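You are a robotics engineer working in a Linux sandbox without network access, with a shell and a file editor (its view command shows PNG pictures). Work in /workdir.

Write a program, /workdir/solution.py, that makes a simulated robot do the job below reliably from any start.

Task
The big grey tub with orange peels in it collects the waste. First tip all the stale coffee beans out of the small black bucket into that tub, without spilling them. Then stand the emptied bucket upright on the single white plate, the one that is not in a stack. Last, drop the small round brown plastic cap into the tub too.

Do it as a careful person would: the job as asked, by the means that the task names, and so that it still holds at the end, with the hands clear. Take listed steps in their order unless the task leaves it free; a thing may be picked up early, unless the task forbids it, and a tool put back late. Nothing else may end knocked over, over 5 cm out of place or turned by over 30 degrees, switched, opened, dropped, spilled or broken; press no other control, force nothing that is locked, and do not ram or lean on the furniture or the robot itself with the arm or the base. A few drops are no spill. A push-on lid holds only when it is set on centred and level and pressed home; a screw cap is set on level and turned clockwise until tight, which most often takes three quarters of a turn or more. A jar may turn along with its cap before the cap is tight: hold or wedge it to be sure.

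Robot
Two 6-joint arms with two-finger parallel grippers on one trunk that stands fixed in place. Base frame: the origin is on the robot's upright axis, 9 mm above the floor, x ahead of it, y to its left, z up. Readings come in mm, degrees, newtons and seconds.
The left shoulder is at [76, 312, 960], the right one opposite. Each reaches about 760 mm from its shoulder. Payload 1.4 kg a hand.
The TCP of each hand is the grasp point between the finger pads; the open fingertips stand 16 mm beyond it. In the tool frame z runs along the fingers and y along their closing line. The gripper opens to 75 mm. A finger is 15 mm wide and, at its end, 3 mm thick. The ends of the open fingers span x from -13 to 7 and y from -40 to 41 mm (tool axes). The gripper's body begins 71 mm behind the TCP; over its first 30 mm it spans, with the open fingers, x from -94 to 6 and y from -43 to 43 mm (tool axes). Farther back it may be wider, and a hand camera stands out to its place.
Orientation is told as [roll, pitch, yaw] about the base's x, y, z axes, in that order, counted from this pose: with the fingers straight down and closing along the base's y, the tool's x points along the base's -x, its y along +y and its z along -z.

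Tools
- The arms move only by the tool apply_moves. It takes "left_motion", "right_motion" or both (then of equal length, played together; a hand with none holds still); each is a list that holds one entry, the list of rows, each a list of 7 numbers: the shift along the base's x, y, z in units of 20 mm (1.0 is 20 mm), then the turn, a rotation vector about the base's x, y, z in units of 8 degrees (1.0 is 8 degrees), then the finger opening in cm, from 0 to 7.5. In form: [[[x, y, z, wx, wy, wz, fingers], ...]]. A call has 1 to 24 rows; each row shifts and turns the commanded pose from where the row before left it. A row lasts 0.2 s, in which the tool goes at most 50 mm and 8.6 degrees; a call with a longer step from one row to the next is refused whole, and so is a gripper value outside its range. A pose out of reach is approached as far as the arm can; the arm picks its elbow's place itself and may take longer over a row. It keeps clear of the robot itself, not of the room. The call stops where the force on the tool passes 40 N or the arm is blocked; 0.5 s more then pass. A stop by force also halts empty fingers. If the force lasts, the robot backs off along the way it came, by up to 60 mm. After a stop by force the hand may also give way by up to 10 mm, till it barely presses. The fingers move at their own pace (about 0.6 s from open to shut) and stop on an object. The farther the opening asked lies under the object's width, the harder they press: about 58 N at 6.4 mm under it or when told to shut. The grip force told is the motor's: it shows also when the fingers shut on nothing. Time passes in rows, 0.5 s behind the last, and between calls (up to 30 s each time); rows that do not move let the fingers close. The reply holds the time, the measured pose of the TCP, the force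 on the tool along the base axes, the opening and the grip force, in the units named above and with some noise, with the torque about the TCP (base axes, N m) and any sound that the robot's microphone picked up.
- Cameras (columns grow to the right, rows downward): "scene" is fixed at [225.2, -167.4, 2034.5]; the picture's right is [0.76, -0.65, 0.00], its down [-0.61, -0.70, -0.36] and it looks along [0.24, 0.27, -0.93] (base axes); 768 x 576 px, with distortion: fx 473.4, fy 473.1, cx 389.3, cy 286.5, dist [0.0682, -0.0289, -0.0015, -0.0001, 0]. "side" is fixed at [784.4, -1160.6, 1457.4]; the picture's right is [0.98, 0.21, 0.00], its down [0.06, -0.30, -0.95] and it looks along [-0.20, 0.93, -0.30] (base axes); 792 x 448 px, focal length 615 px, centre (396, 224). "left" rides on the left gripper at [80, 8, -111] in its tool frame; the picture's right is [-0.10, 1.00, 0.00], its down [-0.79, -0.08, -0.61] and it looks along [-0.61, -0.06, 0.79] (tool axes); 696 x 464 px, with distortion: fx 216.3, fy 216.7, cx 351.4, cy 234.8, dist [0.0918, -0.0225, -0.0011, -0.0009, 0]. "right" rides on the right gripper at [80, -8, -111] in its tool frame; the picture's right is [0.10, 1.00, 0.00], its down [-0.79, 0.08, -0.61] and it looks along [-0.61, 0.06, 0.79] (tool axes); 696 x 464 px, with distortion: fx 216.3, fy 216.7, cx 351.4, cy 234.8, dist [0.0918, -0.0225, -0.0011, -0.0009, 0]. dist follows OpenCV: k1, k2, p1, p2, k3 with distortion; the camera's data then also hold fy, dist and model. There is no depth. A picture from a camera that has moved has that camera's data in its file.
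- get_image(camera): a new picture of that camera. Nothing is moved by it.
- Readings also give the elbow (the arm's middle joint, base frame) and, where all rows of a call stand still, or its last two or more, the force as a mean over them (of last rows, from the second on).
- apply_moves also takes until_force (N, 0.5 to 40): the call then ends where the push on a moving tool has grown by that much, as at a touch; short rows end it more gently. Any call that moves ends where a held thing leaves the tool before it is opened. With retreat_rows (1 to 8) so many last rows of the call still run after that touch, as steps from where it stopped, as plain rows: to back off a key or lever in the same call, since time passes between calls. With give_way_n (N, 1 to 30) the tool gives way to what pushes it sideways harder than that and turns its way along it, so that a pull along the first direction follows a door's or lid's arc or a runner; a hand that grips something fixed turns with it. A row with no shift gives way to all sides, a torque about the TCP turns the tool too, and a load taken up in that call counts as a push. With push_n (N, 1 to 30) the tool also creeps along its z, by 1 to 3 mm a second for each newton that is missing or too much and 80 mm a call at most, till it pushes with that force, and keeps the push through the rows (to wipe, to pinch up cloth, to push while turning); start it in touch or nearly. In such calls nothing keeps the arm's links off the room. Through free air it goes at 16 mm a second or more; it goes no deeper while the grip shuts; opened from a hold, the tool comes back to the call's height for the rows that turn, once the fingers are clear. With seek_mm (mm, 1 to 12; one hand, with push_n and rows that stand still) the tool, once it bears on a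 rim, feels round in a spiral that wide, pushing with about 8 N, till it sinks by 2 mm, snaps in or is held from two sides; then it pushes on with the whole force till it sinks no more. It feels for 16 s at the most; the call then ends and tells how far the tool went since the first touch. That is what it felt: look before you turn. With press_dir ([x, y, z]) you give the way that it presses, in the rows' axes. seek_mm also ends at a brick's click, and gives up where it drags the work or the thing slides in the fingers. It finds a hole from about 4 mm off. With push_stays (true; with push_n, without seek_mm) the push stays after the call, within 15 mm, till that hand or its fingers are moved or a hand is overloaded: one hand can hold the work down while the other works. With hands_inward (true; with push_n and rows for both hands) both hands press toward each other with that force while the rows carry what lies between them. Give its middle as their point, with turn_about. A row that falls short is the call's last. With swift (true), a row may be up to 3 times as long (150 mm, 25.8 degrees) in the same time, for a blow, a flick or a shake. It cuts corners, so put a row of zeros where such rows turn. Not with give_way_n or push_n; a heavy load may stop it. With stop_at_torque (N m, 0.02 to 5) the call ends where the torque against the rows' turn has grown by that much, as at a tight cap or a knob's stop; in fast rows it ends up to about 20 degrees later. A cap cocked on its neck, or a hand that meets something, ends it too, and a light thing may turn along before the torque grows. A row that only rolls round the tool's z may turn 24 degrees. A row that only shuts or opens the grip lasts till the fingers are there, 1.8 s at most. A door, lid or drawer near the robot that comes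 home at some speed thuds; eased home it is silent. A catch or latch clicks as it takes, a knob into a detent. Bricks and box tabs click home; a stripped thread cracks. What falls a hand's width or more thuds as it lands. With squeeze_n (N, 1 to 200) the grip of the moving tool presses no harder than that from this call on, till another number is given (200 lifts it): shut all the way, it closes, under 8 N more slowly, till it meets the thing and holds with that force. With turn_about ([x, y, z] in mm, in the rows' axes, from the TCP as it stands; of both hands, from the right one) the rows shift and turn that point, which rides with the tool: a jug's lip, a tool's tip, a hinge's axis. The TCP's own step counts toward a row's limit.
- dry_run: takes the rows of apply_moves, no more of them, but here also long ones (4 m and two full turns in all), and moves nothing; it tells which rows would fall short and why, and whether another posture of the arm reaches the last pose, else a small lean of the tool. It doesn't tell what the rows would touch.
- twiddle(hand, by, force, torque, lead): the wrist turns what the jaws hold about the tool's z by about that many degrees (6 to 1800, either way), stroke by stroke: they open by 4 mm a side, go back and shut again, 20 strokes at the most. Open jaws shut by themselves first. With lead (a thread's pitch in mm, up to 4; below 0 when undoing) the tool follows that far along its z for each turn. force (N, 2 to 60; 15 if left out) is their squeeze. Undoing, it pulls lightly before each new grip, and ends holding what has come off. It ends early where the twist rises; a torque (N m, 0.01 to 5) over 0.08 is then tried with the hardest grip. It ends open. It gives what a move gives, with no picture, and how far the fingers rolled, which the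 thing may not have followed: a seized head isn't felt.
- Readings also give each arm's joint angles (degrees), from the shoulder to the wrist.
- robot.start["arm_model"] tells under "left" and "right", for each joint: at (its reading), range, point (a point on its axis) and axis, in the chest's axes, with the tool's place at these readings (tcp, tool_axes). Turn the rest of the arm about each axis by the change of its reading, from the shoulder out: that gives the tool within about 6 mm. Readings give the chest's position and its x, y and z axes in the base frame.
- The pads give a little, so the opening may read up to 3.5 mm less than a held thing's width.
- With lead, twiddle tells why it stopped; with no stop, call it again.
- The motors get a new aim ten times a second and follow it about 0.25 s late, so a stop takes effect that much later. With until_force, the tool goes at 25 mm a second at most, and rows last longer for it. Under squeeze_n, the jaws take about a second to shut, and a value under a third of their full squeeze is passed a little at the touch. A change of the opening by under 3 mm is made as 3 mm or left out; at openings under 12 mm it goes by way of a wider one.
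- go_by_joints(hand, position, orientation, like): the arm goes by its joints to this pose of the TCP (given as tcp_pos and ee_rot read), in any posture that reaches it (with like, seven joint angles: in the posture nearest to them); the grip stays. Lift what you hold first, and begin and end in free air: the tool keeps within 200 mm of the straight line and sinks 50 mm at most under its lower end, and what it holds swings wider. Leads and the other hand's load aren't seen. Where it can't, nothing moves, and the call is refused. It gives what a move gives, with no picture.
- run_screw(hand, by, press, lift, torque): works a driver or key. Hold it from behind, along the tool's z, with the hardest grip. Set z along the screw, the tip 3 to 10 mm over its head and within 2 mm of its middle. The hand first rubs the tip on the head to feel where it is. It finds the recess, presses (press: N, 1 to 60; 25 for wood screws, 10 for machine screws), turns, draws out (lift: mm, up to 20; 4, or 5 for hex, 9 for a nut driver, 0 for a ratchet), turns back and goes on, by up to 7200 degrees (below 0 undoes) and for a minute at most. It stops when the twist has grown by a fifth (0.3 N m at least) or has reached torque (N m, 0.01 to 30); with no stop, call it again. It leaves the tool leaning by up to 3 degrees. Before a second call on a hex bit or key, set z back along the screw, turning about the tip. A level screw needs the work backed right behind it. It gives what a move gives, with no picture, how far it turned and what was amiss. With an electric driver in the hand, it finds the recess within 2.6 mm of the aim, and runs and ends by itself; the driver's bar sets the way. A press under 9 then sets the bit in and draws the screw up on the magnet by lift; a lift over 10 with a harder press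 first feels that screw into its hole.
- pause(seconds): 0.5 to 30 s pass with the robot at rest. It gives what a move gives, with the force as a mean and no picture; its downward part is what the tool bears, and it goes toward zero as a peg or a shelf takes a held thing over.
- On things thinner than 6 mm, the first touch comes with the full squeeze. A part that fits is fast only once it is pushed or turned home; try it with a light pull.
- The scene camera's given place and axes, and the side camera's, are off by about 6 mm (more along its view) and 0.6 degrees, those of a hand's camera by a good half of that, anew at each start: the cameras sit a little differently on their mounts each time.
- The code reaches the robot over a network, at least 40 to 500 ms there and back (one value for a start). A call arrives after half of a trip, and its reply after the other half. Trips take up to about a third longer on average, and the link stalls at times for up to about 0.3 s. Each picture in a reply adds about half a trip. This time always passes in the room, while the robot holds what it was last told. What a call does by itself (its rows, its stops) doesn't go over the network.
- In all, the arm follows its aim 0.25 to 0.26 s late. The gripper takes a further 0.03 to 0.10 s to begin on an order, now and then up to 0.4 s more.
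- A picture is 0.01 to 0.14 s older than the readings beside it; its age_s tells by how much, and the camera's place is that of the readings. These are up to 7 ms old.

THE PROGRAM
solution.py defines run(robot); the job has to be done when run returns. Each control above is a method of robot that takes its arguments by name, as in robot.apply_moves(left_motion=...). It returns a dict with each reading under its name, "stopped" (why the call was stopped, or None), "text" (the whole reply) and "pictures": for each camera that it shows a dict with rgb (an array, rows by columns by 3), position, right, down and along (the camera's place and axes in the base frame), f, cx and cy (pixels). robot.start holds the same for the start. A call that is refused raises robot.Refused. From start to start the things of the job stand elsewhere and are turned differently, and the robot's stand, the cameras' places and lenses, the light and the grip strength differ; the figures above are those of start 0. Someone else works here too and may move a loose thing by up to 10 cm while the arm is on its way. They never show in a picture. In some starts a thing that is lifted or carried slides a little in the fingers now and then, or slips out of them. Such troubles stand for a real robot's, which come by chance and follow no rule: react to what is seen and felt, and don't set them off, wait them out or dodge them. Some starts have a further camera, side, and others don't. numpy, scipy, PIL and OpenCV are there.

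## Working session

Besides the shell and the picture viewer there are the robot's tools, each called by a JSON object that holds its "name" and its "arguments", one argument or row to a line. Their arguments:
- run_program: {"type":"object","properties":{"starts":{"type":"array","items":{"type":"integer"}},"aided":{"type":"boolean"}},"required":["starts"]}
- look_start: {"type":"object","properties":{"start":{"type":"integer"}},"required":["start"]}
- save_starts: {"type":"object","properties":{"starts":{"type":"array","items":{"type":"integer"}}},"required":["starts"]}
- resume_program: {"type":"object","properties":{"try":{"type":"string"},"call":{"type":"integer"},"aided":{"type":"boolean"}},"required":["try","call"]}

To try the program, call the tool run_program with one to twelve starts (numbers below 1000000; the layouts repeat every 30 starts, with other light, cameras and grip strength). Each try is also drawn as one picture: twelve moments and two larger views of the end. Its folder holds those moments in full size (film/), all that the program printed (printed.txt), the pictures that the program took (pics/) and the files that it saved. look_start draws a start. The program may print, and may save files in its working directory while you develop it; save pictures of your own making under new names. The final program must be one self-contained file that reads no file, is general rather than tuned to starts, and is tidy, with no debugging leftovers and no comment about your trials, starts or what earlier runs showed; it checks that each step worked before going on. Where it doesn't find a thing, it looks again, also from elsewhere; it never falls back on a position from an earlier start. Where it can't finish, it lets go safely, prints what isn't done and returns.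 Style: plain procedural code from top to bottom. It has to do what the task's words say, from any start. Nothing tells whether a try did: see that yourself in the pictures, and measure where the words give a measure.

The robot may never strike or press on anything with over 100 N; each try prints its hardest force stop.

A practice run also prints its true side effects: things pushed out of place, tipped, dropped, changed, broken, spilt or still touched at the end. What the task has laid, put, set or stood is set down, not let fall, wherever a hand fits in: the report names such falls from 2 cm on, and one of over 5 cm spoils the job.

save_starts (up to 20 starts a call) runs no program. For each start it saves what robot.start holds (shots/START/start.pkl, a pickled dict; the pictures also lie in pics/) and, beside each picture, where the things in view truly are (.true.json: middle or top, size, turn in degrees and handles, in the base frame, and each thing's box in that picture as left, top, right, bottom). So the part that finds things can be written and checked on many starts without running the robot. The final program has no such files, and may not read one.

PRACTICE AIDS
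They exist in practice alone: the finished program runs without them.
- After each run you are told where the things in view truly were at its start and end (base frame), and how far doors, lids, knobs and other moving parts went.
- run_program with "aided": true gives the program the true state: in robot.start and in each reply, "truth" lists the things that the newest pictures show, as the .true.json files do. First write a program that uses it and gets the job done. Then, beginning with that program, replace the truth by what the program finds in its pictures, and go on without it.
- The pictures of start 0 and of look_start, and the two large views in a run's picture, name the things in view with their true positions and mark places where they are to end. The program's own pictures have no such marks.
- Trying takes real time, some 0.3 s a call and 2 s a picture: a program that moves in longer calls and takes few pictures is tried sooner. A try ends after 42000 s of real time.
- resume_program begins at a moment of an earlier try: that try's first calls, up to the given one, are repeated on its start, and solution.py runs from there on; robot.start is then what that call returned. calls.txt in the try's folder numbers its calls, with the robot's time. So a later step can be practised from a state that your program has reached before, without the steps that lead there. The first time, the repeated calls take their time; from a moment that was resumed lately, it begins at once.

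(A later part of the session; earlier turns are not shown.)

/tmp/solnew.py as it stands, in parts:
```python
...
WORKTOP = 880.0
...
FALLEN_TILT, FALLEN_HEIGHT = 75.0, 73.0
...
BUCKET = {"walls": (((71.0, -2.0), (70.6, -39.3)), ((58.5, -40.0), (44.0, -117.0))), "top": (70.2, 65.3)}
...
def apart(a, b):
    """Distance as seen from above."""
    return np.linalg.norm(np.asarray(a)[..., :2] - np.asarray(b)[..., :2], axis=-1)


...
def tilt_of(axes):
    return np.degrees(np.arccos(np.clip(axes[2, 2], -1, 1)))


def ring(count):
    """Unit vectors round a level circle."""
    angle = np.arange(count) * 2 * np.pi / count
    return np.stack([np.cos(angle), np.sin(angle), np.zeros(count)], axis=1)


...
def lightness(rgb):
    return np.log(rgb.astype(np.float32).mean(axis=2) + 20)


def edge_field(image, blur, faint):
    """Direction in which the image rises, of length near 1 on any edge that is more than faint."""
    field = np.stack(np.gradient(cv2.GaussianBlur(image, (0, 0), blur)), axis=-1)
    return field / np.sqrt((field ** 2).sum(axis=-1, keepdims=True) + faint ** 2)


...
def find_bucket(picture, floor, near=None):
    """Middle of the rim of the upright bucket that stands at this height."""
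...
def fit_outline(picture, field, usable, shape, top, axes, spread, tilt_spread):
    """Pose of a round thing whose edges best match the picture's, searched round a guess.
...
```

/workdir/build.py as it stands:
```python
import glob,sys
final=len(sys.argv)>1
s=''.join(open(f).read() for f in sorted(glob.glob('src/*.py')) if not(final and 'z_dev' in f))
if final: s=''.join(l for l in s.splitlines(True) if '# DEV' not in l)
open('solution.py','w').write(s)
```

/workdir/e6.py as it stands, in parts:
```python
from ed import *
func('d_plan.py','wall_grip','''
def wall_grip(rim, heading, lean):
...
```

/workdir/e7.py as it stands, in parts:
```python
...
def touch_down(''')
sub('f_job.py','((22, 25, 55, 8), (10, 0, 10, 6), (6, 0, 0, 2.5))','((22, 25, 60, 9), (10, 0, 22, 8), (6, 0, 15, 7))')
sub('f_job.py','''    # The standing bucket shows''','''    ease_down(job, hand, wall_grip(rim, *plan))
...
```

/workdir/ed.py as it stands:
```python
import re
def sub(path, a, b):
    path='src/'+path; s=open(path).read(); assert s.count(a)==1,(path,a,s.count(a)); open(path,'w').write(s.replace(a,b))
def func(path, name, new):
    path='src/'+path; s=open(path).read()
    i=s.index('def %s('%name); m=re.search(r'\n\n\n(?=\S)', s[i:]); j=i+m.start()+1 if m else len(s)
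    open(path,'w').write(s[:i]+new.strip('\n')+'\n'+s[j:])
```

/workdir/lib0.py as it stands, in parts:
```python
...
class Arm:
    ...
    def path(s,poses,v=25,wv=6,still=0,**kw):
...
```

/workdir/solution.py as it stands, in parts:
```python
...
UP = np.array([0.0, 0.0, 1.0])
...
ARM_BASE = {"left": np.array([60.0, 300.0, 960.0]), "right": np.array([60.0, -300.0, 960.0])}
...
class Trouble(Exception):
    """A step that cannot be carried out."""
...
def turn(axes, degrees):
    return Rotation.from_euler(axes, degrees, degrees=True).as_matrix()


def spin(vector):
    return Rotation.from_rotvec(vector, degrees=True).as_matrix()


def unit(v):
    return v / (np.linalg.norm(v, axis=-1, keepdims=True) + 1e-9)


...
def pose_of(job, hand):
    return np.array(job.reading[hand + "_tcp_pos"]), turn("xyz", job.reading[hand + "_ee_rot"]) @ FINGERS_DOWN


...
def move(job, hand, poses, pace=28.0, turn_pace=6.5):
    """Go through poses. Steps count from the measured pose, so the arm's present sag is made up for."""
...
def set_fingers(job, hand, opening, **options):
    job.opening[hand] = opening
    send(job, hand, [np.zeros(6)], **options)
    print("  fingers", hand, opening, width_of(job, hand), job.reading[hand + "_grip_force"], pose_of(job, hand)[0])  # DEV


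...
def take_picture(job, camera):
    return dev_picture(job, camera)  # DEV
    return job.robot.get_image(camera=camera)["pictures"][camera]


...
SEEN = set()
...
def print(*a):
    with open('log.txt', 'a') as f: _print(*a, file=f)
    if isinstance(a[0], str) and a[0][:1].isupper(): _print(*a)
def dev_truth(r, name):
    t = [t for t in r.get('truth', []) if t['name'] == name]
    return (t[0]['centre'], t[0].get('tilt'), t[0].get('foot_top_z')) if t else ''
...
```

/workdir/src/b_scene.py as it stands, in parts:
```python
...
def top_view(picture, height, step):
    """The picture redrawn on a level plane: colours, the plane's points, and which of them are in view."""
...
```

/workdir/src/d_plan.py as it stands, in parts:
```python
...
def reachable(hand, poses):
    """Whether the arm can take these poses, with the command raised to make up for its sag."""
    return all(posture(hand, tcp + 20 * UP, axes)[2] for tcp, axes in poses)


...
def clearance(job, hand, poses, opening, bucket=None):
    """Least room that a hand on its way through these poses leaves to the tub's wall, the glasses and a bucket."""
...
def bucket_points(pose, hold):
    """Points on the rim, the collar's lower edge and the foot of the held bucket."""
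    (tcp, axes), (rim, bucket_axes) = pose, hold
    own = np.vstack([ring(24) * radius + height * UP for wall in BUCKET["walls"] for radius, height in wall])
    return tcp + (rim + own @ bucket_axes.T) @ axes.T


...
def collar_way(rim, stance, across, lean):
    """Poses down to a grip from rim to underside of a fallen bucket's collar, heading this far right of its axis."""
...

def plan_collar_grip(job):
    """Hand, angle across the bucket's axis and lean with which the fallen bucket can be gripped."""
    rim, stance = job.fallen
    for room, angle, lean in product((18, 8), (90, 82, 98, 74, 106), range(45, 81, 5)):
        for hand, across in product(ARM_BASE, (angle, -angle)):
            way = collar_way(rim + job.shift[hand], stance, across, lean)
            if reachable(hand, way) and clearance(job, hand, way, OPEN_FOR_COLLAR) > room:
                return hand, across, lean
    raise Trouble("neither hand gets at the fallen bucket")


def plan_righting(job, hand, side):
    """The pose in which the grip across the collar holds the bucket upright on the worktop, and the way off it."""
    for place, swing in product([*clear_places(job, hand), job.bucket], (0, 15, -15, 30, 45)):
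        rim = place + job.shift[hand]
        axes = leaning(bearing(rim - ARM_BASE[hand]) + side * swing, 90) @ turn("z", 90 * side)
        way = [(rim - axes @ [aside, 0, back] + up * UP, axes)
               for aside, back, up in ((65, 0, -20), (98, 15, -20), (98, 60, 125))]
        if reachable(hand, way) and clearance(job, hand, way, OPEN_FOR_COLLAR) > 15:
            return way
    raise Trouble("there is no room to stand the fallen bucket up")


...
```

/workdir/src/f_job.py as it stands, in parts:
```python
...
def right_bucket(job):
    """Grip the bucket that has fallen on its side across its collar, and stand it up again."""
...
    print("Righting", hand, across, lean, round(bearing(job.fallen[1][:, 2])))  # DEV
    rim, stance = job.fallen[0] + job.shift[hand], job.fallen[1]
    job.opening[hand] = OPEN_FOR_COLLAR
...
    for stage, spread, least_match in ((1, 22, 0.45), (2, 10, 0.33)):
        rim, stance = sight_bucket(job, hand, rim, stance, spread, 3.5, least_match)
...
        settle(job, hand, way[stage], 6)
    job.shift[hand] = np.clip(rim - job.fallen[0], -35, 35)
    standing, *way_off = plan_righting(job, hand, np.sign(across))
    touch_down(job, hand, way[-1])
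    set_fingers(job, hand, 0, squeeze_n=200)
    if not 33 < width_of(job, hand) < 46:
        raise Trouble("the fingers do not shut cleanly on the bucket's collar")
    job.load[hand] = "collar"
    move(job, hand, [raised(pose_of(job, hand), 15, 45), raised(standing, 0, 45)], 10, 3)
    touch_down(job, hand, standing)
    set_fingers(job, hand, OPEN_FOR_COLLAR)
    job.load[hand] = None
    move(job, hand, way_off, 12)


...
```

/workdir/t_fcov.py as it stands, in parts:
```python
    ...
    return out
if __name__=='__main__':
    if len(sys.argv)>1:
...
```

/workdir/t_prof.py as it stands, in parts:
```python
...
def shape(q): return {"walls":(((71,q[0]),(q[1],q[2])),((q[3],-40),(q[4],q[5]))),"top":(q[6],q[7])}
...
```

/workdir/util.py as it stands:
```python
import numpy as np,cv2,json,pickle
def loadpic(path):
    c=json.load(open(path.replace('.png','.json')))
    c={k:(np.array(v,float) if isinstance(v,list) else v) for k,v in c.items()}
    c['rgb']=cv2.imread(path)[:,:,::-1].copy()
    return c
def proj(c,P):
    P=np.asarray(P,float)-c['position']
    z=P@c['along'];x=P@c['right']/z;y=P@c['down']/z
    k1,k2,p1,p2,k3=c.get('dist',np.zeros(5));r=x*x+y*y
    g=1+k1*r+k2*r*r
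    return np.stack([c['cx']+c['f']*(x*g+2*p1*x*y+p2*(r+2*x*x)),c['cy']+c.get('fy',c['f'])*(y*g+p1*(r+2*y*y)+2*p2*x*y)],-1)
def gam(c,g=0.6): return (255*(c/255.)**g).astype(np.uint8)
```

{"name": "resume_program", "arguments": {
  "try": "024_start232",
  "call": 30,
  "aided": true
}}

```text
start 232: the program ran to its end; ended at 319 s after 141 calls; force stops 0; side effects: none; picture: runs/045_start232/film.png
truly, at the start (base frame, mm): table bin middle [665.0, -13.0, 931.0], turned 173.0 degrees; bussing tub middle [754.0, 254.0, 952.0], turned 173.0 degrees; breakfast plate middle [556.0, -211.0, 883.0], turned 64.0 degrees; lid middle [542.0, -13.0, 881.0], turned 83.0 degrees; clean bench third drawer middle [644.0, -109.0, 739.0], slid to 0.0 (shut 0.0, open 350.0); squeezed orange peel middle [661.0, 275.0, 890.0], turned -107.0 degrees; juice glass middle [773.0, -299.0, 916.0], turned 83.0 degrees; water-spotted glass middle [763.0, -389.0, 916.0], turned 83.0 degrees; clean bench fourth drawer middle [581.0, -656.0, 739.0], slid to 0.0 (shut 0.0, open 350.0); clean bench second drawer middle [708.0, 437.0, 739.0], slid to 0.0 (shut 0.0, open 350.0)
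truly, at the end (base frame, mm): table bin middle [558.0, -210.0, 939.0], turned 149.0 degrees; bussing tub middle [754.0, 254.0, 952.0], turned 173.0 degrees; breakfast plate middle [556.0, -211.0, 883.0], turned 64.0 degrees; lid middle [801.0, 255.0, 901.0], turned 121.0 degrees
truly, parts that move: clean bench third drawer slides from 0 (shut) to 350 (open) mm: 0 at the start, 0 to 0 on the way, 0 at the end; clean bench fourth drawer slides from 0 (shut) to 350 (open) mm: 0 at the start, 0 to 0 on the way, 0 at the end; clean bench second drawer slides from 0 (shut) to 350 (open) mm: 0 at the start, 0 to 0 on the way, 0 at the end; glass polisher switch turns from -11 (shut) to 11 (open) degrees: -11 at the start, -11 to -11 on the way, -11 at the end
Righting left 82 75 64
Done.
```

```bash
cd /workdir && python3 - <<'E'
from ed import *
func('d_plan.py','plan_collar_grip','''
def plan_collar_grip(job):
    """Hand, angle across the bucket's axis and lean with which the fallen bucket can be gripped."""
    rim, stance = job.fallen
    for room, across, lean, hand in product((18, 8), (90, 82, 98, 74, 106), range(45, 81, 5), ARM_BASE):
        way = collar_way(rim + job.shift[hand], stance, across, lean)
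        if reachable(hand, way) and clearance(job, hand, way, OPEN_FOR_COLLAR) > room:
            return hand, across, lean
    raise Trouble("neither hand gets at the fallen bucket")
''')
sub('d_plan.py','def plan_righting(job, hand, side)','def plan_righting(job, hand)')
sub('d_plan.py','+ side * swing, 90) @ turn("z", 90 * side)','+ swing, 90) @ turn("z", 90)')
sub('f_job.py','plan_righting(job, hand, np.sign(across))','plan_righting(job, hand)')
E
cat > hack_fall.txt <<'E'


_fetch_bucket = fetch_bucket
def fetch_bucket(job, hand):
    depth = _fetch_bucket(job, hand)
    if hand not in SEEN:
        SEEN.add(hand)
        rng = np.random.default_rng(int(job.plate[0] * 7 + abs(job.plate[1])) + len(SEEN))
        tcp, axes = pose_of(job, hand)
        ahead = unit(np.cross(axes[:, 1], UP))
        yaw = rng.uniform(-10, 25) if hand == 'left' else rng.uniform(-20, 15)
        t = turn('z', yaw) @ spin(-52 * ahead) @ axes
        a, b = bucket_points((tcp, axes), job.hold), bucket_points((tcp, t), job.hold)
        d = a.mean(axis=0) - b.mean(axis=0) + [0, -35 if hand == 'left' else -10, 0]; d[2] = a[:, 2].min() - b[:, 2].min() + 5
        move(job, hand, [(tcp + d + 15 * UP, t), (tcp + d, t)], 8, 4)
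        set_fingers(job, hand, 75)
        move(job, hand, [(tcp + d + 45 * (t @ job.hold[1])[:, 2] - 30 * ahead, t), (tcp + 90 * UP - 70 * ahead, axes)], 20)
        set_fingers(job, hand, 0)
        take_picture(job, 'scene')
        raise Trouble('test drop %s %s' % (hand, dev_truth(job.last, 'table bin')[:2]))
    return depth
E
python3 build.py && cat hack_fall.txt >> solution.py
```

```text
(no output)
```

{"name": "run_program", "arguments": {
  "starts": [0,4,7,11,15,23],
  "aided": true
}}

```text
start 0: the program ran to its end; ended at 186 s after 72 calls; force stops 0; side effects: table bin tipped; picture: runs/046_start0/film.png
truly, at the start (base frame, mm): table bin middle [611.0, 59.0, 930.0], turned 104.0 degrees; bussing tub middle [620.0, 341.0, 951.0], turned 179.0 degrees; breakfast plate middle [512.0, -237.0, 882.0], turned 86.0 degrees; lid middle [436.0, 53.0, 880.0], turned 89.0 degrees; squeezed orange peel middle [525.0, 352.0, 889.0], turned -101.0 degrees; clean bench fourth drawer middle [541.0, -572.0, 738.0], slid to 0.0 (shut 0.0, open 350.0); water-spotted glass middle [694.0, -288.0, 915.0], turned 89.0 degrees; clean bench third drawer middle [548.0, -22.0, 738.0], slid to 0.0 (shut 0.0, open 350.0); juice glass middle [696.0, -198.0, 915.0], turned 89.0 degrees; glass polisher switch middle [666.0, -534.0, 930.0], turned to -11.0 degrees (shut -11.0, open 11.0); squeezed orange peel middle [619.0, 321.0, 889.0], turned -141.0 degrees; clean bench second drawer middle [555.0, 528.0, 738.0], slid to 0.0 (shut 0.0, open 350.0)
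truly, at the end (base frame, mm): table bin middle [630.0, 50.0, 929.0], turned 138.0 degrees; bussing tub middle [620.0, 341.0, 951.0], turned 179.0 degrees; breakfast plate middle [512.0, -237.0, 882.0], turned 86.0 degrees; lid middle [436.0, 53.0, 880.0], turned 89.0 degrees; squeezed orange peel middle [525.0, 352.0, 889.0], turned -101.0 degrees
truly, parts that move: clean bench fourth drawer slides from 0 (shut) to 350 (open) mm: 0 at the start, 0 to 0 on the way, 0 at the end; clean bench third drawer slides from 0 (shut) to 350 (open) mm: 0 at the start, 0 to 0 on the way, 0 at the end; glass polisher switch turns from -11 (shut) to 11 (open) degrees: -11 at the start, -11 to -11 on the way, -11 at the end; clean bench second drawer slides from 0 (shut) to 350 (open) mm: 0 at the start, 0 to 0 on the way, 0 at the end
Setback: test drop left ([630.0, 50.0, 929.0], 75)
Setback: the bucket is not to be seen
Setback: the bucket is not to be seen
Setback: the bucket is not to be seen
Setback: the bucket is not to be seen
Not done: the beans are not in the tub; the bucket is not on the plate; the cap is not in the tub

start 4: the program ran to its end; ended at 470 s after 242 calls; force stops 0; side effects: none; picture: runs/046_start4/film.png
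truly, at the start (base frame, mm): table bin middle [551.0, -53.0, 934.0], turned 87.0 degrees; bussing tub middle [641.0, 238.0, 955.0], turned 173.0 degrees; breakfast plate middle [420.0, -295.0, 887.0], turned 150.0 degrees; lid middle [427.0, -28.0, 884.0], turned 83.0 degrees; squeezed orange peel middle [548.0, 259.0, 893.0], turned -107.0 degrees; squeezed orange peel middle [639.0, 218.0, 893.0], turned -147.0 degrees; glass polisher switch middle [589.0, -666.0, 934.0], turned to -11.0 degrees (shut -11.0, open 11.0); clean bench second drawer middle [593.0, 401.0, 742.0], slid to 0.0 (shut 0.0, open 350.0); water-spotted glass middle [644.0, -425.0, 919.0], turned 83.0 degrees; clean bench fourth drawer middle [460.0, -691.0, 742.0], slid to 0.0 (shut 0.0, open 350.0)
truly, at the end (base frame, mm): table bin middle [424.0, -292.0, 942.0], turned 63.0 degrees; bussing tub middle [641.0, 238.0, 955.0], turned 173.0 degrees; breakfast plate middle [420.0, -295.0, 887.0], turned 150.0 degrees; lid middle [677.0, 227.0, 902.0], turned 135.0 degrees; glass polisher switch middle [589.0, -666.0, 934.0], turned to -11.0 degrees (shut -11.0, open 11.0)
truly, parts that move: glass polisher switch turns from -11 (shut) to 11 (open) degrees: -11 at the start, -11 to -11 on the way, -11 at the end; clean bench second drawer slides from 0 (shut) to 350 (open) mm: 0 at the start, 0 to 0 on the way, 0 at the end; clean bench fourth drawer slides from 0 (shut) to 350 (open) mm: 0 at the start, 0 to 0 on the way, 0 at the end; clean bench third drawer slides from 0 (shut) to 350 (open) mm: 0 at the start, 0 to 0 on the way, 0 at the end
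Setback: test drop left ([569.0, -44.0, 933.0], 75)
Righting right 90 50 75
Setback: the bucket is no longer where it was
Setback: the bucket is no longer where it was
Setback: test drop right ([554.0, -49.0, 933.0], 75)
Righting right 90 50 86
Done.

start 7: the program ran to its end; ended at 111 s after 35 calls; force stops 0; side effects: table bin tipped; picture: runs/046_start7/film.png
truly, at the start (base frame, mm): table bin middle [608.0, -31.0, 947.0], turned -177.0 degrees; bussing tub middle [563.0, 247.0, 968.0], turned -178.0 degrees; breakfast plate middle [475.0, -289.0, 900.0], turned -64.0 degrees; lid middle [421.0, -39.0, 897.0], turned 93.0 degrees; squeezed orange peel middle [467.0, 254.0, 907.0], turned -98.0 degrees; clean bench fourth drawer middle [556.0, -529.0, 756.0], slid to 0.0 (shut 0.0, open 350.0); water-spotted glass middle [693.0, -236.0, 933.0], turned 93.0 degrees; clean bench second drawer middle [507.0, 570.0, 756.0], slid to 0.0 (shut 0.0, open 350.0); clean bench third drawer middle [532.0, 21.0, 756.0], slid to 0.0 (shut 0.0, open 350.0); juice glass middle [689.0, -147.0, 933.0], turned 93.0 degrees; glass polisher switch middle [679.0, -483.0, 948.0], turned to -11.0 degrees (shut -11.0, open 11.0); squeezed orange peel middle [563.0, 227.0, 907.0], turned -138.0 degrees
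truly, at the end (base frame, mm): table bin middle [591.0, 5.0, 947.0], turned -172.0 degrees; bussing tub middle [563.0, 247.0, 968.0], turned -178.0 degrees; breakfast plate middle [475.0, -289.0, 900.0], turned -64.0 degrees; lid middle [421.0, -39.0, 897.0], turned 93.0 degrees; squeezed orange peel middle [467.0, 254.0, 907.0], turned -98.0 degrees
truly, parts that move: clean bench fourth drawer slides from 0 (shut) to 350 (open) mm: 0 at the start, 0 to 0 on the way, 0 at the end; clean bench second drawer slides from 0 (shut) to 350 (open) mm: 0 at the start, 0 to 0 on the way, 0 at the end; clean bench third drawer slides from 0 (shut) to 350 (open) mm: 0 at the start, 0 to 0 on the way, 0 at the end; glass polisher switch turns from -11 (shut) to 11 (open) degrees: -11 at the start, -11 to -11 on the way, -11 at the end
Setback: test drop left ([591.0, 5.0, 947.0], 75)
Setback: neither hand gets at the fallen bucket
Setback: neither hand gets at the fallen bucket
Setback: neither hand gets at the fallen bucket
Setback: neither hand gets at the fallen bucket
Setback: neither hand gets at the fallen bucket
Not done: the beans are not in the tub; the bucket is not on the plate; the cap is not in the tub

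start 11: the program ran to its end; ended at 441 s after 241 calls; force stops 0; side effects: none; picture: runs/046_start11/film.png
truly, at the start (base frame, mm): table bin middle [570.0, -25.0, 929.0], turned -96.0 degrees; bussing tub middle [611.0, 300.0, 950.0], turned 14.0 degrees; breakfast plate middle [491.0, -308.0, 882.0], turned -15.0 degrees; lid middle [414.0, -43.0, 879.0], turned 89.0 degrees; clean bench fourth drawer middle [516.0, -548.0, 738.0], slid to 0.0 (shut 0.0, open 350.0); water-spotted glass middle [672.0, -265.0, 915.0], turned 89.0 degrees; squeezed orange peel middle [521.0, 267.0, 889.0], turned 14.0 degrees; juice glass middle [674.0, -175.0, 915.0], turned 89.0 degrees; glass polisher switch middle [642.0, -511.0, 930.0], turned to -11.0 degrees (shut -11.0, open 11.0); clean bench third drawer middle [528.0, 2.0, 738.0], slid to 0.0 (shut 0.0, open 350.0); squeezed orange peel middle [606.0, 320.0, 889.0], turned 54.0 degrees; clean bench second drawer middle [539.0, 552.0, 738.0], slid to 0.0 (shut 0.0, open 350.0)
truly, at the end (base frame, mm): table bin middle [490.0, -310.0, 938.0], turned -86.0 degrees; bussing tub middle [611.0, 300.0, 950.0], turned 14.0 degrees; breakfast plate middle [491.0, -308.0, 882.0], turned -15.0 degrees; lid middle [666.0, 237.0, 889.0], turned -40.0 degrees
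truly, parts that move: clean bench fourth drawer slides from 0 (shut) to 350 (open) mm: 0 at the start, 0 to 0 on the way, 0 at the end; glass polisher switch turns from -11 (shut) to 11 (open) degrees: -11 at the start, -11 to -11 on the way, -11 at the end; clean bench third drawer slides from 0 (shut) to 350 (open) mm: 0 at the start, 0 to 0 on the way, 0 at the end; clean bench second drawer slides from 0 (shut) to 350 (open) mm: 0 at the start, 0 to 0 on the way, 0 at the end; eighth double wall unit light button slides from 0 (shut) to 2 (open) mm: -0 at the start, -0 to -0 on the way, -0 at the end; polisher brush turns from 0 (shut) to 360 (open) degrees: 0 at the start, 0 to 0 on the way, 0 at the end
Setback: test drop left ([572.0, 11.0, 929.0], 75)
Righting right 74 50 77
Setback: the fingers do not shut cleanly on the bucket's collar
Righting right 82 50 80
Setback: the right hand is held up on its way
Done.

start 15: the program ran to its end; ended at 377 s after 231 calls; force stops 0; side effects: none; picture: runs/046_start15/film.png
truly, at the start (base frame, mm): table bin middle [619.0, -35.0, 941.0], turned -179.0 degrees; bussing tub middle [659.0, 306.0, 962.0], turned 178.0 degrees; breakfast plate middle [543.0, -300.0, 893.0], turned -60.0 degrees; lid middle [469.0, 22.0, 891.0], turned 88.0 degrees; squeezed orange peel middle [564.0, 319.0, 900.0], turned -102.0 degrees; clean bench third drawer middle [579.0, -51.0, 749.0], slid to 0.0 (shut 0.0, open 350.0); clean bench fourth drawer middle [560.0, -600.0, 749.0], slid to 0.0 (shut 0.0, open 350.0); water-spotted glass middle [720.0, -320.0, 926.0], turned 88.0 degrees; juice glass middle [723.0, -230.0, 926.0], turned 88.0 degrees
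truly, at the end (base frame, mm): table bin middle [543.0, -298.0, 949.0], turned 150.0 degrees; bussing tub middle [659.0, 306.0, 962.0], turned 178.0 degrees; breakfast plate middle [543.0, -300.0, 893.0], turned -60.0 degrees; lid middle [693.0, 293.0, 914.0], turned 138.0 degrees
truly, parts that move: clean bench third drawer slides from 0 (shut) to 350 (open) mm: 0 at the start, 0 to 0 on the way, 0 at the end; clean bench fourth drawer slides from 0 (shut) to 350 (open) mm: 0 at the start, 0 to 0 on the way, 0 at the end; glass polisher switch turns from -11 (shut) to 11 (open) degrees: -11 at the start, -11 to -11 on the way, -11 at the end; polisher brush turns from 0 (shut) to 360 (open) degrees: 0 at the start, 0 to 0 on the way, 0 at the end; clean bench second drawer slides from 0 (shut) to 350 (open) mm: 0 at the start, 0 to 0 on the way, 0 at the end
Setback: the left hand is held up on its way
Setback: the right hand is held up on its way
Done.

start 23: the program ran to its end; ended at 444 s after 196 calls; force stops 0; side effects: table bin is still touched; picture: runs/046_start23/film.png
truly, at the start (base frame, mm): table bin middle [605.0, 153.0, 941.0], turned 95.0 degrees; bussing tub middle [608.0, 445.0, 962.0], turned -175.0 degrees; breakfast plate middle [504.0, -145.0, 894.0], turned -54.0 degrees; lid middle [455.0, 140.0, 891.0], turned 95.0 degrees; squeezed orange peel middle [513.0, 446.0, 901.0], turned -95.0 degrees; clean bench fourth drawer middle [626.0, -484.0, 750.0], slid to 0.0 (shut 0.0, open 350.0); squeezed orange peel middle [610.0, 425.0, 901.0], turned -135.0 degrees; clean bench second drawer middle [526.0, 611.0, 750.0], slid to 0.0 (shut 0.0, open 350.0)
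truly, at the end (base frame, mm): table bin middle [264.0, -465.0, 1125.0], turned -4.0 degrees; bussing tub middle [608.0, 445.0, 962.0], turned -175.0 degrees; breakfast plate middle [504.0, -145.0, 894.0], turned -54.0 degrees; lid middle [455.0, 140.0, 891.0], turned 95.0 degrees; squeezed orange peel middle [513.0, 446.0, 901.0], turned -95.0 degrees
truly, parts that move: clean bench fourth drawer slides from 0 (shut) to 350 (open) mm: 0 at the start, 0 to 0 on the way, 0 at the end; clean bench second drawer slides from 0 (shut) to 350 (open) mm: 0 at the start, 0 to 0 on the way, 0 at the end; clean bench third drawer slides from 0 (shut) to 350 (open) mm: 0 at the start, 0 to 0 on the way, 0 at the end
Setback: test drop left ([621.0, 146.0, 940.0], 75)
Righting left 90 55 89
Setback: the right hand is held up on its way
Setback: the bucket is not to be seen
Setback: the bucket is not to be seen
Setback: the bucket is not to be seen
Setback: the bucket is not to be seen
Not done: the bucket is not on the plate; the cap is not in the tub
```

```bash
cd /workdir && for s in 0 7; do grep "^fallen" runs/046_start$s/log.txt | head -2; done; echo 11; grep -B9 "do not shut" runs/046_start11/log.txt | cut -c1-130; echo 23; grep -B6 -A7 "right hand is held up" runs/046_start23/log.txt | cut -c1-150; python3 - <<'E'
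import glob,sys
from util import *
LOG=[]
exec(open('src/a_head.py').read());exec(open('src/b_scene.py').read())
T=[]
for d,k in (('runs/046_start0',-1),('runs/046_start7',-1),('runs/046_start11',4),('runs/046_start23',-1)):
    f=sorted(glob.glob(d+'/pics/*_scene.png'))[k]
    c=loadpic(f);rgb,pts,seen=top_view(c,940.,1.5)
    im=rgb[int(130/1.5):int(650/1.5),int(400/1.5):int(950/1.5)][::-1,::-1,::-1]
    if '23' in d: im=cv2.resize(c['rgb'][:,:,::-1],(462,im.shape[0]))
    T.append(gam(np.ascontiguousarray(im),.7))
cv2.imwrite('v/a.jpg',np.hstack(T))
E
```

```text
fallen [648.5 112.8 930.4] 77.43344304092004 79.9282388951866 0.42253172631357233
fallen [648.2 112.7 929.5] 77.5762639191022 79.92831438325538 0.4225040011935764
fallen [582.4  68.8 962.9] 73.39323341988167 92.20569916494857 0.6432727239306829
fallen [582.4  68.9 962.6] 73.32222002001761 92.21225715360512 0.6433711107173021
11
   down 0 [-0.1 -1.2 -8. ] [7.2, 4.9, 1.8] ([572.0, 11.0, 929.0], 75, [823.0, 1034.0])
   down 0 [ -0.3  -0.5 -13.2] [-5.7, -3.0, -2.8] ([572.0, 11.0, 929.0], 75, [823.0, 1034.0])
   down 0 [  0.2   0.5 -15.4] [13.5, 8.7, 2.3] ([572.0, 11.0, 929.0], 75, [823.0, 1034.0])
   down 0 [  0.6  -0.4 -22.7] [7.8, 5.3, 1.7] ([572.0, 10.0, 929.0], 75, [823.0, 1034.0])
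   down 1 [  0.1   1.2 -23.2] [13.9, 8.4, 3.7] ([572.0, 10.0, 929.0], 75, [823.0, 1034.0])
   down 0 [  0.6   0.  -28.5] [7.8, 4.5, 1.1] ([572.0, 10.0, 929.0], 75, [823.0, 1034.0])
   down 1 [  0.4   0.  -28.9] [7.1, 3.8, 1.8] ([571.0, 9.0, 929.0], 75, [823.0, 1034.0])
   down 2 [  1.2   0.4 -30. ] [9.8, 6.0, 1.7] ([571.0, 9.0, 929.0], 75, [823.0, 1034.0])
  fingers right 0 69.6 49.7 [620.5  18.7 961.9]
Setback: the fingers do not shut cleanly on the bucket's collar
23
  !! 262.9 right hand out of reach, approached as far as the arm can row 5 (row 5: the arm is stretched; short by 4.0 mm and 2.0 degrees)
  mv 262.9 right [ 540.5   43.6 1051.1] err [ 14.6 -24.  -12.1] [35.7  9.6  7.7] F [-1.5, -3.4, -2.2] w 5.3 [ 43  55  18  60 117   3]
  fingers right 75 74.7 0.1 [ 540.4   43.2 1047.6]
  !! 265.9 right hand out of reach, approached as far as the arm can row 1 (row 1: the arm can't take that pose from this posture; short by 9.0 mm and
  mv 265.9 right [ 535.8   47.2 1053.9] err [ 52.8  41.9 -48.7] [-15.9  -8.3  -2.4] F [0.4, -1.2, 0.8] w 74.7 [ 44  56  17  61 121   2]
  !! 266.9 right hand out of reach, approached as far as the arm can row 1 (row 1: the arm is stretched; short by 16.0 mm and 0.0 degrees)
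Setback: the right hand is held up on its way
  mv 269.7 right [ 540.    15.  1031.4] err [  0.2   2.7 -11.4] [-1.5  0.2  0. ] F [8.9, 6.8, 3.1] w 74.7 [ 36  37  55  40 102   5]
  mv 270.8 right [ 538.2   10.9 1043.7] err [-1.6 -1.4 12.7] [ 1.  -1.4  0.2] F [-2.2, -1.5, -0.5] w 74.7 [ 36  37  52  43 100   6]
  mv 272.0 right [ 539.8   12.2 1033. ] err [ 0.  -0.1  2. ] [0.2 0.2 0. ] F [-3.9, -1.6, -1.7] w 74.7 [ 36  39  50  45 100   6]
  mv 273.4 right [538.2  11.4 999. ] err [  1.1   0.4 -13.7] [-0.8  1.5  0. ] F [6.6, 5.8, 2.4] w 74.7 [ 36  39  58  40 100   6]
  mv 274.5 right [ 536.6   12.  1000.8] err [-0.5  1.   2.1] [ 0.3 -0.1 -0.1] F [9.7, 7.0, 3.5] w 74.7 [ 36  36  62  35 100   6]
   down 0 [-0.1 -0.2  7.5] [5.7, 4.6, 2.3] ([541.0, 71.0, 941.0], 0, [882.0, 1000.0])
   down 0 [-0.2  0.2  5.7] [9.8, 6.5, 2.2] ([541.0, 71.0, 941.0], 0, [882.0, 1000.0])
```

View /workdir/v/a.jpg

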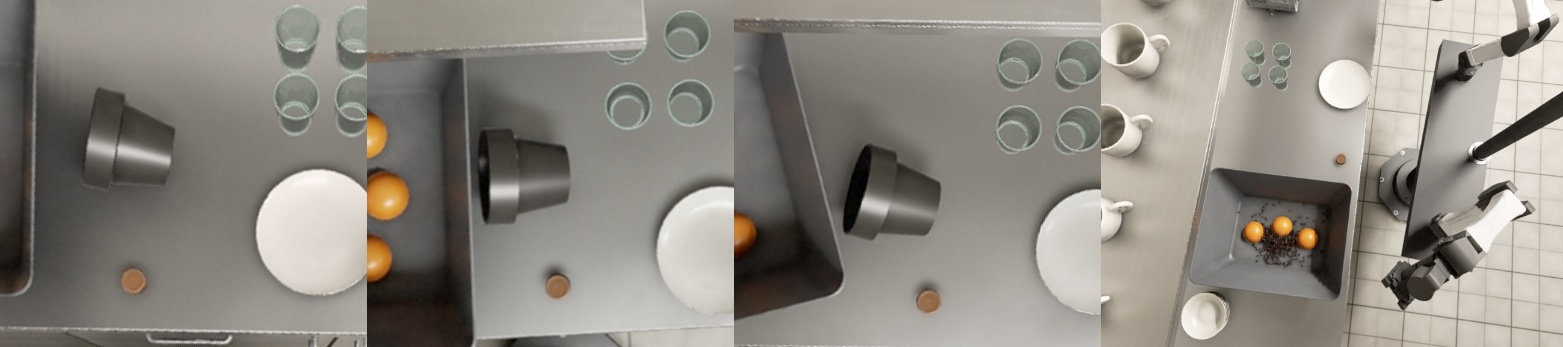

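```bash
cd /workdir && python3 - <<'E'
import glob
for d in sorted(glob.glob('runs/04[56]*')):
    L=open(d+'/log.txt').read().splitlines()
    for i,l in enumerate(L):
        if l.startswith('Righting'):
            j=next((k for k in range(i,len(L)) if L[k].startswith('  fingers')),None)
            fits=[x for x in L[i:j] if x.startswith('fit')]
            print(d[5:],l,[x.split('moved')[1].split('tilt')[0]+x[-4:] for x in (fits[0],fits[-1])],L[j-1][:32],L[j][:28])
E
python3 build.py final && cp solution.py /tmp/solnew.py; cat > t_fallen2.py <<'E'
import glob,sys,time
sys.path.insert(0,'/tmp')
from solnew import *
from util import loadpic,gam
from multiprocessing import Pool
def ff(picture,near):
    field = edge_field(lightness(picture["rgb"]), 0.8, 0.03)
    usable = np.ones(field.shape[:2], bool)
    guess = np.append(near[:2], WORKTOP + FALLEN_HEIGHT)
    fits = [fit_outline(picture, field, usable, BUCKET, guess, stance, 50, 10) for stance in (np.eye(3), *spin(FALLEN_TILT * ring(9)))]
    rim, stance, match = max(fits, key=lambda fit: fit[2])
    return round(float(match),2),round(tilt_of(stance)),round(rim[2]),round(apart(rim,near))
def one(d):
    fs=sorted(glob.glob(d+'/pics/*_scene.png'));b=find_bucket(loadpic(fs[1]),880.)
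    return d[5:],ff(loadpic(fs[-1]),b+([60,0,0] if '431' in d else 0))
if __name__=='__main__':
    print(Pool(2).map(one,sorted(glob.glob('runs/*_start431'))+sorted(glob.glob('runs/03[89]*'))))
E
OMP_NUM_THREADS=1 python3 t_fallen2.py
```

```text
045_start232 Righting left 82 75 64 [' [ 10.6 -18.4  -8.8] 0.64', ' [-9.8  4.2  5.6] 0.50']    down 2 [ 1.1 -1.  -2.6] [9.4,   fingers left 0 40.5 53.9 [
046_start11 Righting right 74 50 77 [' [ 28.5  -8.5 -11.2] 0.66', ' [-3.4  1.  -0.2] 0.54']    down 2 [  1.2   0.4 -30. ] [9   fingers right 0 69.6 49.7 
046_start11 Righting right 82 50 80 [' [ 2.5 -1.8 -0.7] 0.68', ' [-7.7  2.7  1.9] 0.56']    down 2 [  1.8  -0.6 -19.6] [1   fingers right 0 38.1 49.2 
046_start23 Righting left 90 55 89 [' [ 1.5 -1.  -2.2] 0.76', ' [ 1.3  0.4 -1.5] 0.58']    down 2 [ 3.4 -1.4 -9.3] [7.9,   fingers left 0 39.0 52.7 [
046_start4 Righting right 90 50 75 [' [-2.9 22.  -4.1] 0.63', ' [ 2.  -1.   1.4] 0.62']    down 2 [ 2.3 -0.3 -6.2] [7.1,   fingers right 0 39.1 58.1 
046_start4 Righting right 90 50 86 [' [ 2.2  3.  -6.2] 0.60', ' [-2.9  0.5  4.8] 0.59']    down 2 [ 3.5  0.3 -5.4] [6.3,   fingers right 0 39.1 57.8 multiprocessing.pool.RemoteTraceback: 
"""
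Traceback (most recent call last):
  File "/workdir/t_fallen2.py", line 15, in one
    return d[5:],ff(loadpic(fs[-1]),b+([60,0,0] if '431' in d else 0))
                                    ~^^~~~~~~~~~~~~~~~~~~~~~~~~~~~~~~
TypeError: unsupported operand type(s) for +: 'NoneType' and 'list'
"""

The above exception was the direct cause of the following exception:

Traceback (most recent call last):
  File "/workdir/t_fallen2.py", line 17, in <module>
    print(Pool(2).map(one,sorted(glob.glob('runs/*_start431'))+sorted(glob.glob('runs/03[89]*'))))
          ~~~~~~~~~~~^^^^^^^^^^^^^^^^^^^^^^^^^^^^^^^^^^^^^^^^^^^^^^^^^^^^^^^^^^^^^^^^^^^^^^^^^^^^
TypeError: unsupported operand type(s) for +: 'NoneType' and 'list'
```

```bash
cd /workdir && ls && wc -l src/*.py solution.py solution_v30.py && diff <(cat solution_v30.py) solution.py
```

```text
build.py
crop.py
dbg1.py
e1.py
e2.py
e3.py
e4.py
e5.py
e6.py
e7.py
ed.py
exp1.py
exp2.py
exp3.py
fits.py
hack_axial.txt
hack_cap.txt
hack_fall.txt
hack_far.txt
hack_near.txt
inside.py
kin0.py
lib0.py
mont.py
ortho.py
pics
runs
sheet.py
shots
solution.py
solution_v25.py
solution_v26.py
solution_v28.py
solution_v29.py
solution_v30.py
src
src_bak2
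src_bak3
src_bak4
src_bak5
src_bak6
src_wallfallen
start0
stray.py
stray2.py
stray3.py
summ.py
t_b2.py
t_b3.py
t_b4.py
t_cap.py
t_capfar.py
t_capfar2.py
t_capm.py
t_cl.py
t_drop.py
t_fallen.py
t_fallen2.py
t_far.py
t_fcov.py
t_fit.py
t_in.py
t_lean.py
t_look.py
t_look2.py
t_moved.py
t_ov.py
t_plan.py
t_plate.py
t_prof.py
t_r.py
t_scene.py
t_side.py
t_start.py
t_synth.py
t_view.py
tab.py
util.py
v
    90 src/a_head.py
   167 src/b_scene.py
    94 src/c_hand.py
   264 src/d_plan.py
   254 src/e_move.py
   357 src/f_job.py
    40 src/z_dev.py
  1199 solution.py
  1104 solution_v30.py
  3569 total
21a22,23
> # The tilt of the bucket when it lies on its side, and the height of its rim's middle then.
> FALLEN_TILT, FALLEN_HEIGHT = 75.0, 73.0
31c33
< OPEN_FOR_WALL, OPEN_FOR_CAP = 44.0, 68.0
---
> OPEN_FOR_WALL, OPEN_FOR_CAP, OPEN_FOR_COLLAR = 44.0, 68.0, 75.0
254c256
< # ---------------------------------------------------------------- the hand cameras
---
> # ---------------------------------------------------------------- fitting outlines in space
332a335,347
> def find_fallen_bucket(picture, near):
>     """Middle of the rim and axes of the bucket, if it lies on its side about there."""
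>     field = edge_field(lightness(picture["rgb"]), 0.8, 0.03)
>     usable = np.ones(field.shape[:2], bool)
>     guess = np.append(near[:2], WORKTOP + FALLEN_HEIGHT)
>     fits = [fit_outline(picture, field, usable, BUCKET, guess, stance, 50, 10)
>             for stance in (np.eye(3), *spin(FALLEN_TILT * ring(9)))]
>     rim, stance, match = max(fits, key=lambda fit: fit[2])
>     if match < 0.48 or abs(tilt_of(stance) - FALLEN_TILT) > 16:
>         return None
>     return sight_line(picture, rim, guess[2]), stance
> 
> 
441a457,461
> def place_under(rim, stance):
>     """Where the bucket's rim would be if it stood on the worktop under its middle."""
>     return np.append((rim - stance[:, 2] * BUCKET_HEIGHT / 2)[:2], WORKTOP + BUCKET_HEIGHT)
> 
> 
476,477c496,497
< def free_place(job, giver, taker):
<     """A clear place on the worktop where one hand can stand the bucket, as near the next hand as need be."""
---
> def clear_places(job, taker):
>     """Places on the worktop with room for the bucket; first those near it and as near the next hand as need be."""
482c502,507
<     for place in places[clear][np.argsort(cost[clear])]:
---
>     return places[clear][np.argsort(cost[clear])]
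> 
> 
> def free_place(job, giver, taker):
>     """A place where one hand can stand the bucket for the next."""
>     for place in clear_places(job, taker):
488a514,544
> def collar_way(rim, stance, across, lean):
>     """Poses down to a grip from rim to underside of a fallen bucket's collar, heading this far right of its axis."""
>     axis, extra = stance[:, 2], max(lean - 57, 0)
>     slope = spin((tilt_of(stance) - 90) * unit(np.cross(UP, axis)))
>     view, axes = (slope @ leaning(bearing(axis) - across, angle) for angle in (lean - extra, lean))
>     grip = rim - 20 * axis - 65 * unit(axes[:, 0] - axes[:, 0] @ axis * axis), axes
>     return [raised((grip[0], view), 110 + 3 * extra, 100), raised(grip, 40, 55), raised(grip, 10, 28), grip]
> 
> 
> def plan_collar_grip(job):
>     """Hand, angle across the bucket's axis and lean with which the fallen bucket can be gripped."""
>     rim, stance = job.fallen
>     for room, across, lean, hand in product((18, 8), (90, 82, 98, 74, 106), range(45, 81, 5), ARM_BASE):
>         way = collar_way(rim + job.shift[hand], stance, across, lean)
>         if reachable(hand, way) and clearance(job, hand, way, OPEN_FOR_COLLAR) > room:
>             return hand, across, lean
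>     raise Trouble("neither hand gets at the fallen bucket")
> 
> 
> def plan_righting(job, hand):
>     """The pose in which the grip across the collar holds the bucket upright on the worktop, and the way off it."""
>     for place, swing in product([*clear_places(job, hand), job.bucket], (0, 15, -15, 30, 45)):
>         rim = place + job.shift[hand]
>         axes = leaning(bearing(rim - ARM_BASE[hand]) + swing, 90) @ turn("z", 90)
>         way = [(rim - axes @ [aside, 0, back] + up * UP, axes)
>                for aside, back, up in ((65, 0, -20), (98, 15, -20), (98, 60, 125))]
>         if reachable(hand, way) and clearance(job, hand, way, OPEN_FOR_COLLAR) > 15:
>             return way
>     raise Trouble("there is no room to stand the fallen bucket up")
> 
> 
745a802,806
>     if job.bucket is not None and (job.slipped or job.fallen or "bucket" in job.unseen):
>         job.fallen, job.slipped = find_fallen_bucket(picture, job.bucket), False
>     if job.fallen:
>         job.bucket = place_under(*job.fallen)
>         job.unseen = [name for name in job.unseen if name != "bucket"]
896a958,981
> def right_bucket(job):
>     """Grip the bucket that has fallen on its side across its collar, and stand it up again."""
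>     hand, across, lean = plan_collar_grip(job)
>     rim, stance = job.fallen[0] + job.shift[hand], job.fallen[1]
>     job.opening[hand] = OPEN_FOR_COLLAR
>     reach_out(job, hand, collar_way(rim, stance, across, lean)[0])
>     for stage, spread, least_match in ((1, 22, 0.45), (2, 10, 0.33)):
>         rim, stance = sight_bucket(job, hand, rim, stance, spread, 3.5, least_match)
>         way = collar_way(rim, stance, across, lean)
>         settle(job, hand, way[stage], 6)
>     job.shift[hand] = np.clip(rim - job.fallen[0], -35, 35)
>     standing, *way_off = plan_righting(job, hand)
>     touch_down(job, hand, way[-1])
>     set_fingers(job, hand, 0, squeeze_n=200)
>     if not 33 < width_of(job, hand) < 46:
>         raise Trouble("the fingers do not shut cleanly on the bucket's collar")
>     job.load[hand] = "collar"
>     move(job, hand, [raised(pose_of(job, hand), 15, 45), raised(standing, 0, 45)], 10, 3)
>     touch_down(job, hand, standing)
>     set_fingers(job, hand, OPEN_FOR_COLLAR)
>     job.load[hand] = None
>     move(job, hand, way_off, 12)
> 
> 
1019a1105,1113
> def let_go(job, hand):
>     """Last resort for a hand that is still loaded: lower it where it is till it bears, and open it."""
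>     with suppress(Trouble):
>         send(job, hand, [np.append(-10 * UP, np.zeros(3))] * 24, until_force=20)
>     with suppress(Trouble):
>         set_fingers(job, hand, min(width_of(job, hand) + 30, 75))
>         park(job, hand)
> 
> 
1025a1120,1124
>         elif job.load[hand] == "bucket":
>             tcp, axes = pose_of(job, hand)
>             job.bucket, job.slipped = place_under(tcp + axes @ job.hold[0], axes @ job.hold[1]), True
>         elif job.load[hand] == "collar" and holding:
>             let_go(job, hand)
1036,1044d1134
< def let_go(job, hand):
<     """Last resort for a hand that is still loaded: lower it where it is till it bears, and open it."""
<     with suppress(Trouble):
<         send(job, hand, [np.append(-10 * UP, np.zeros(3))] * 24, until_force=20)
<     with suppress(Trouble):
<         set_fingers(job, hand, min(width_of(job, hand) + 30, 75))
<         park(job, hand)
< 
< 
1053a1144,1145
>     if job.fallen:
>         return 1
1085a1178,1179
>         # Whether the bucket has just left the fingers, and its rim and axes while it lies on its side.
>         slipped=False, fallen=None,
1096a1191
>         step = right_bucket if job.fallen else steps[done]
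1098c1193
<             steps[done](job)
---
>             step(job)
```

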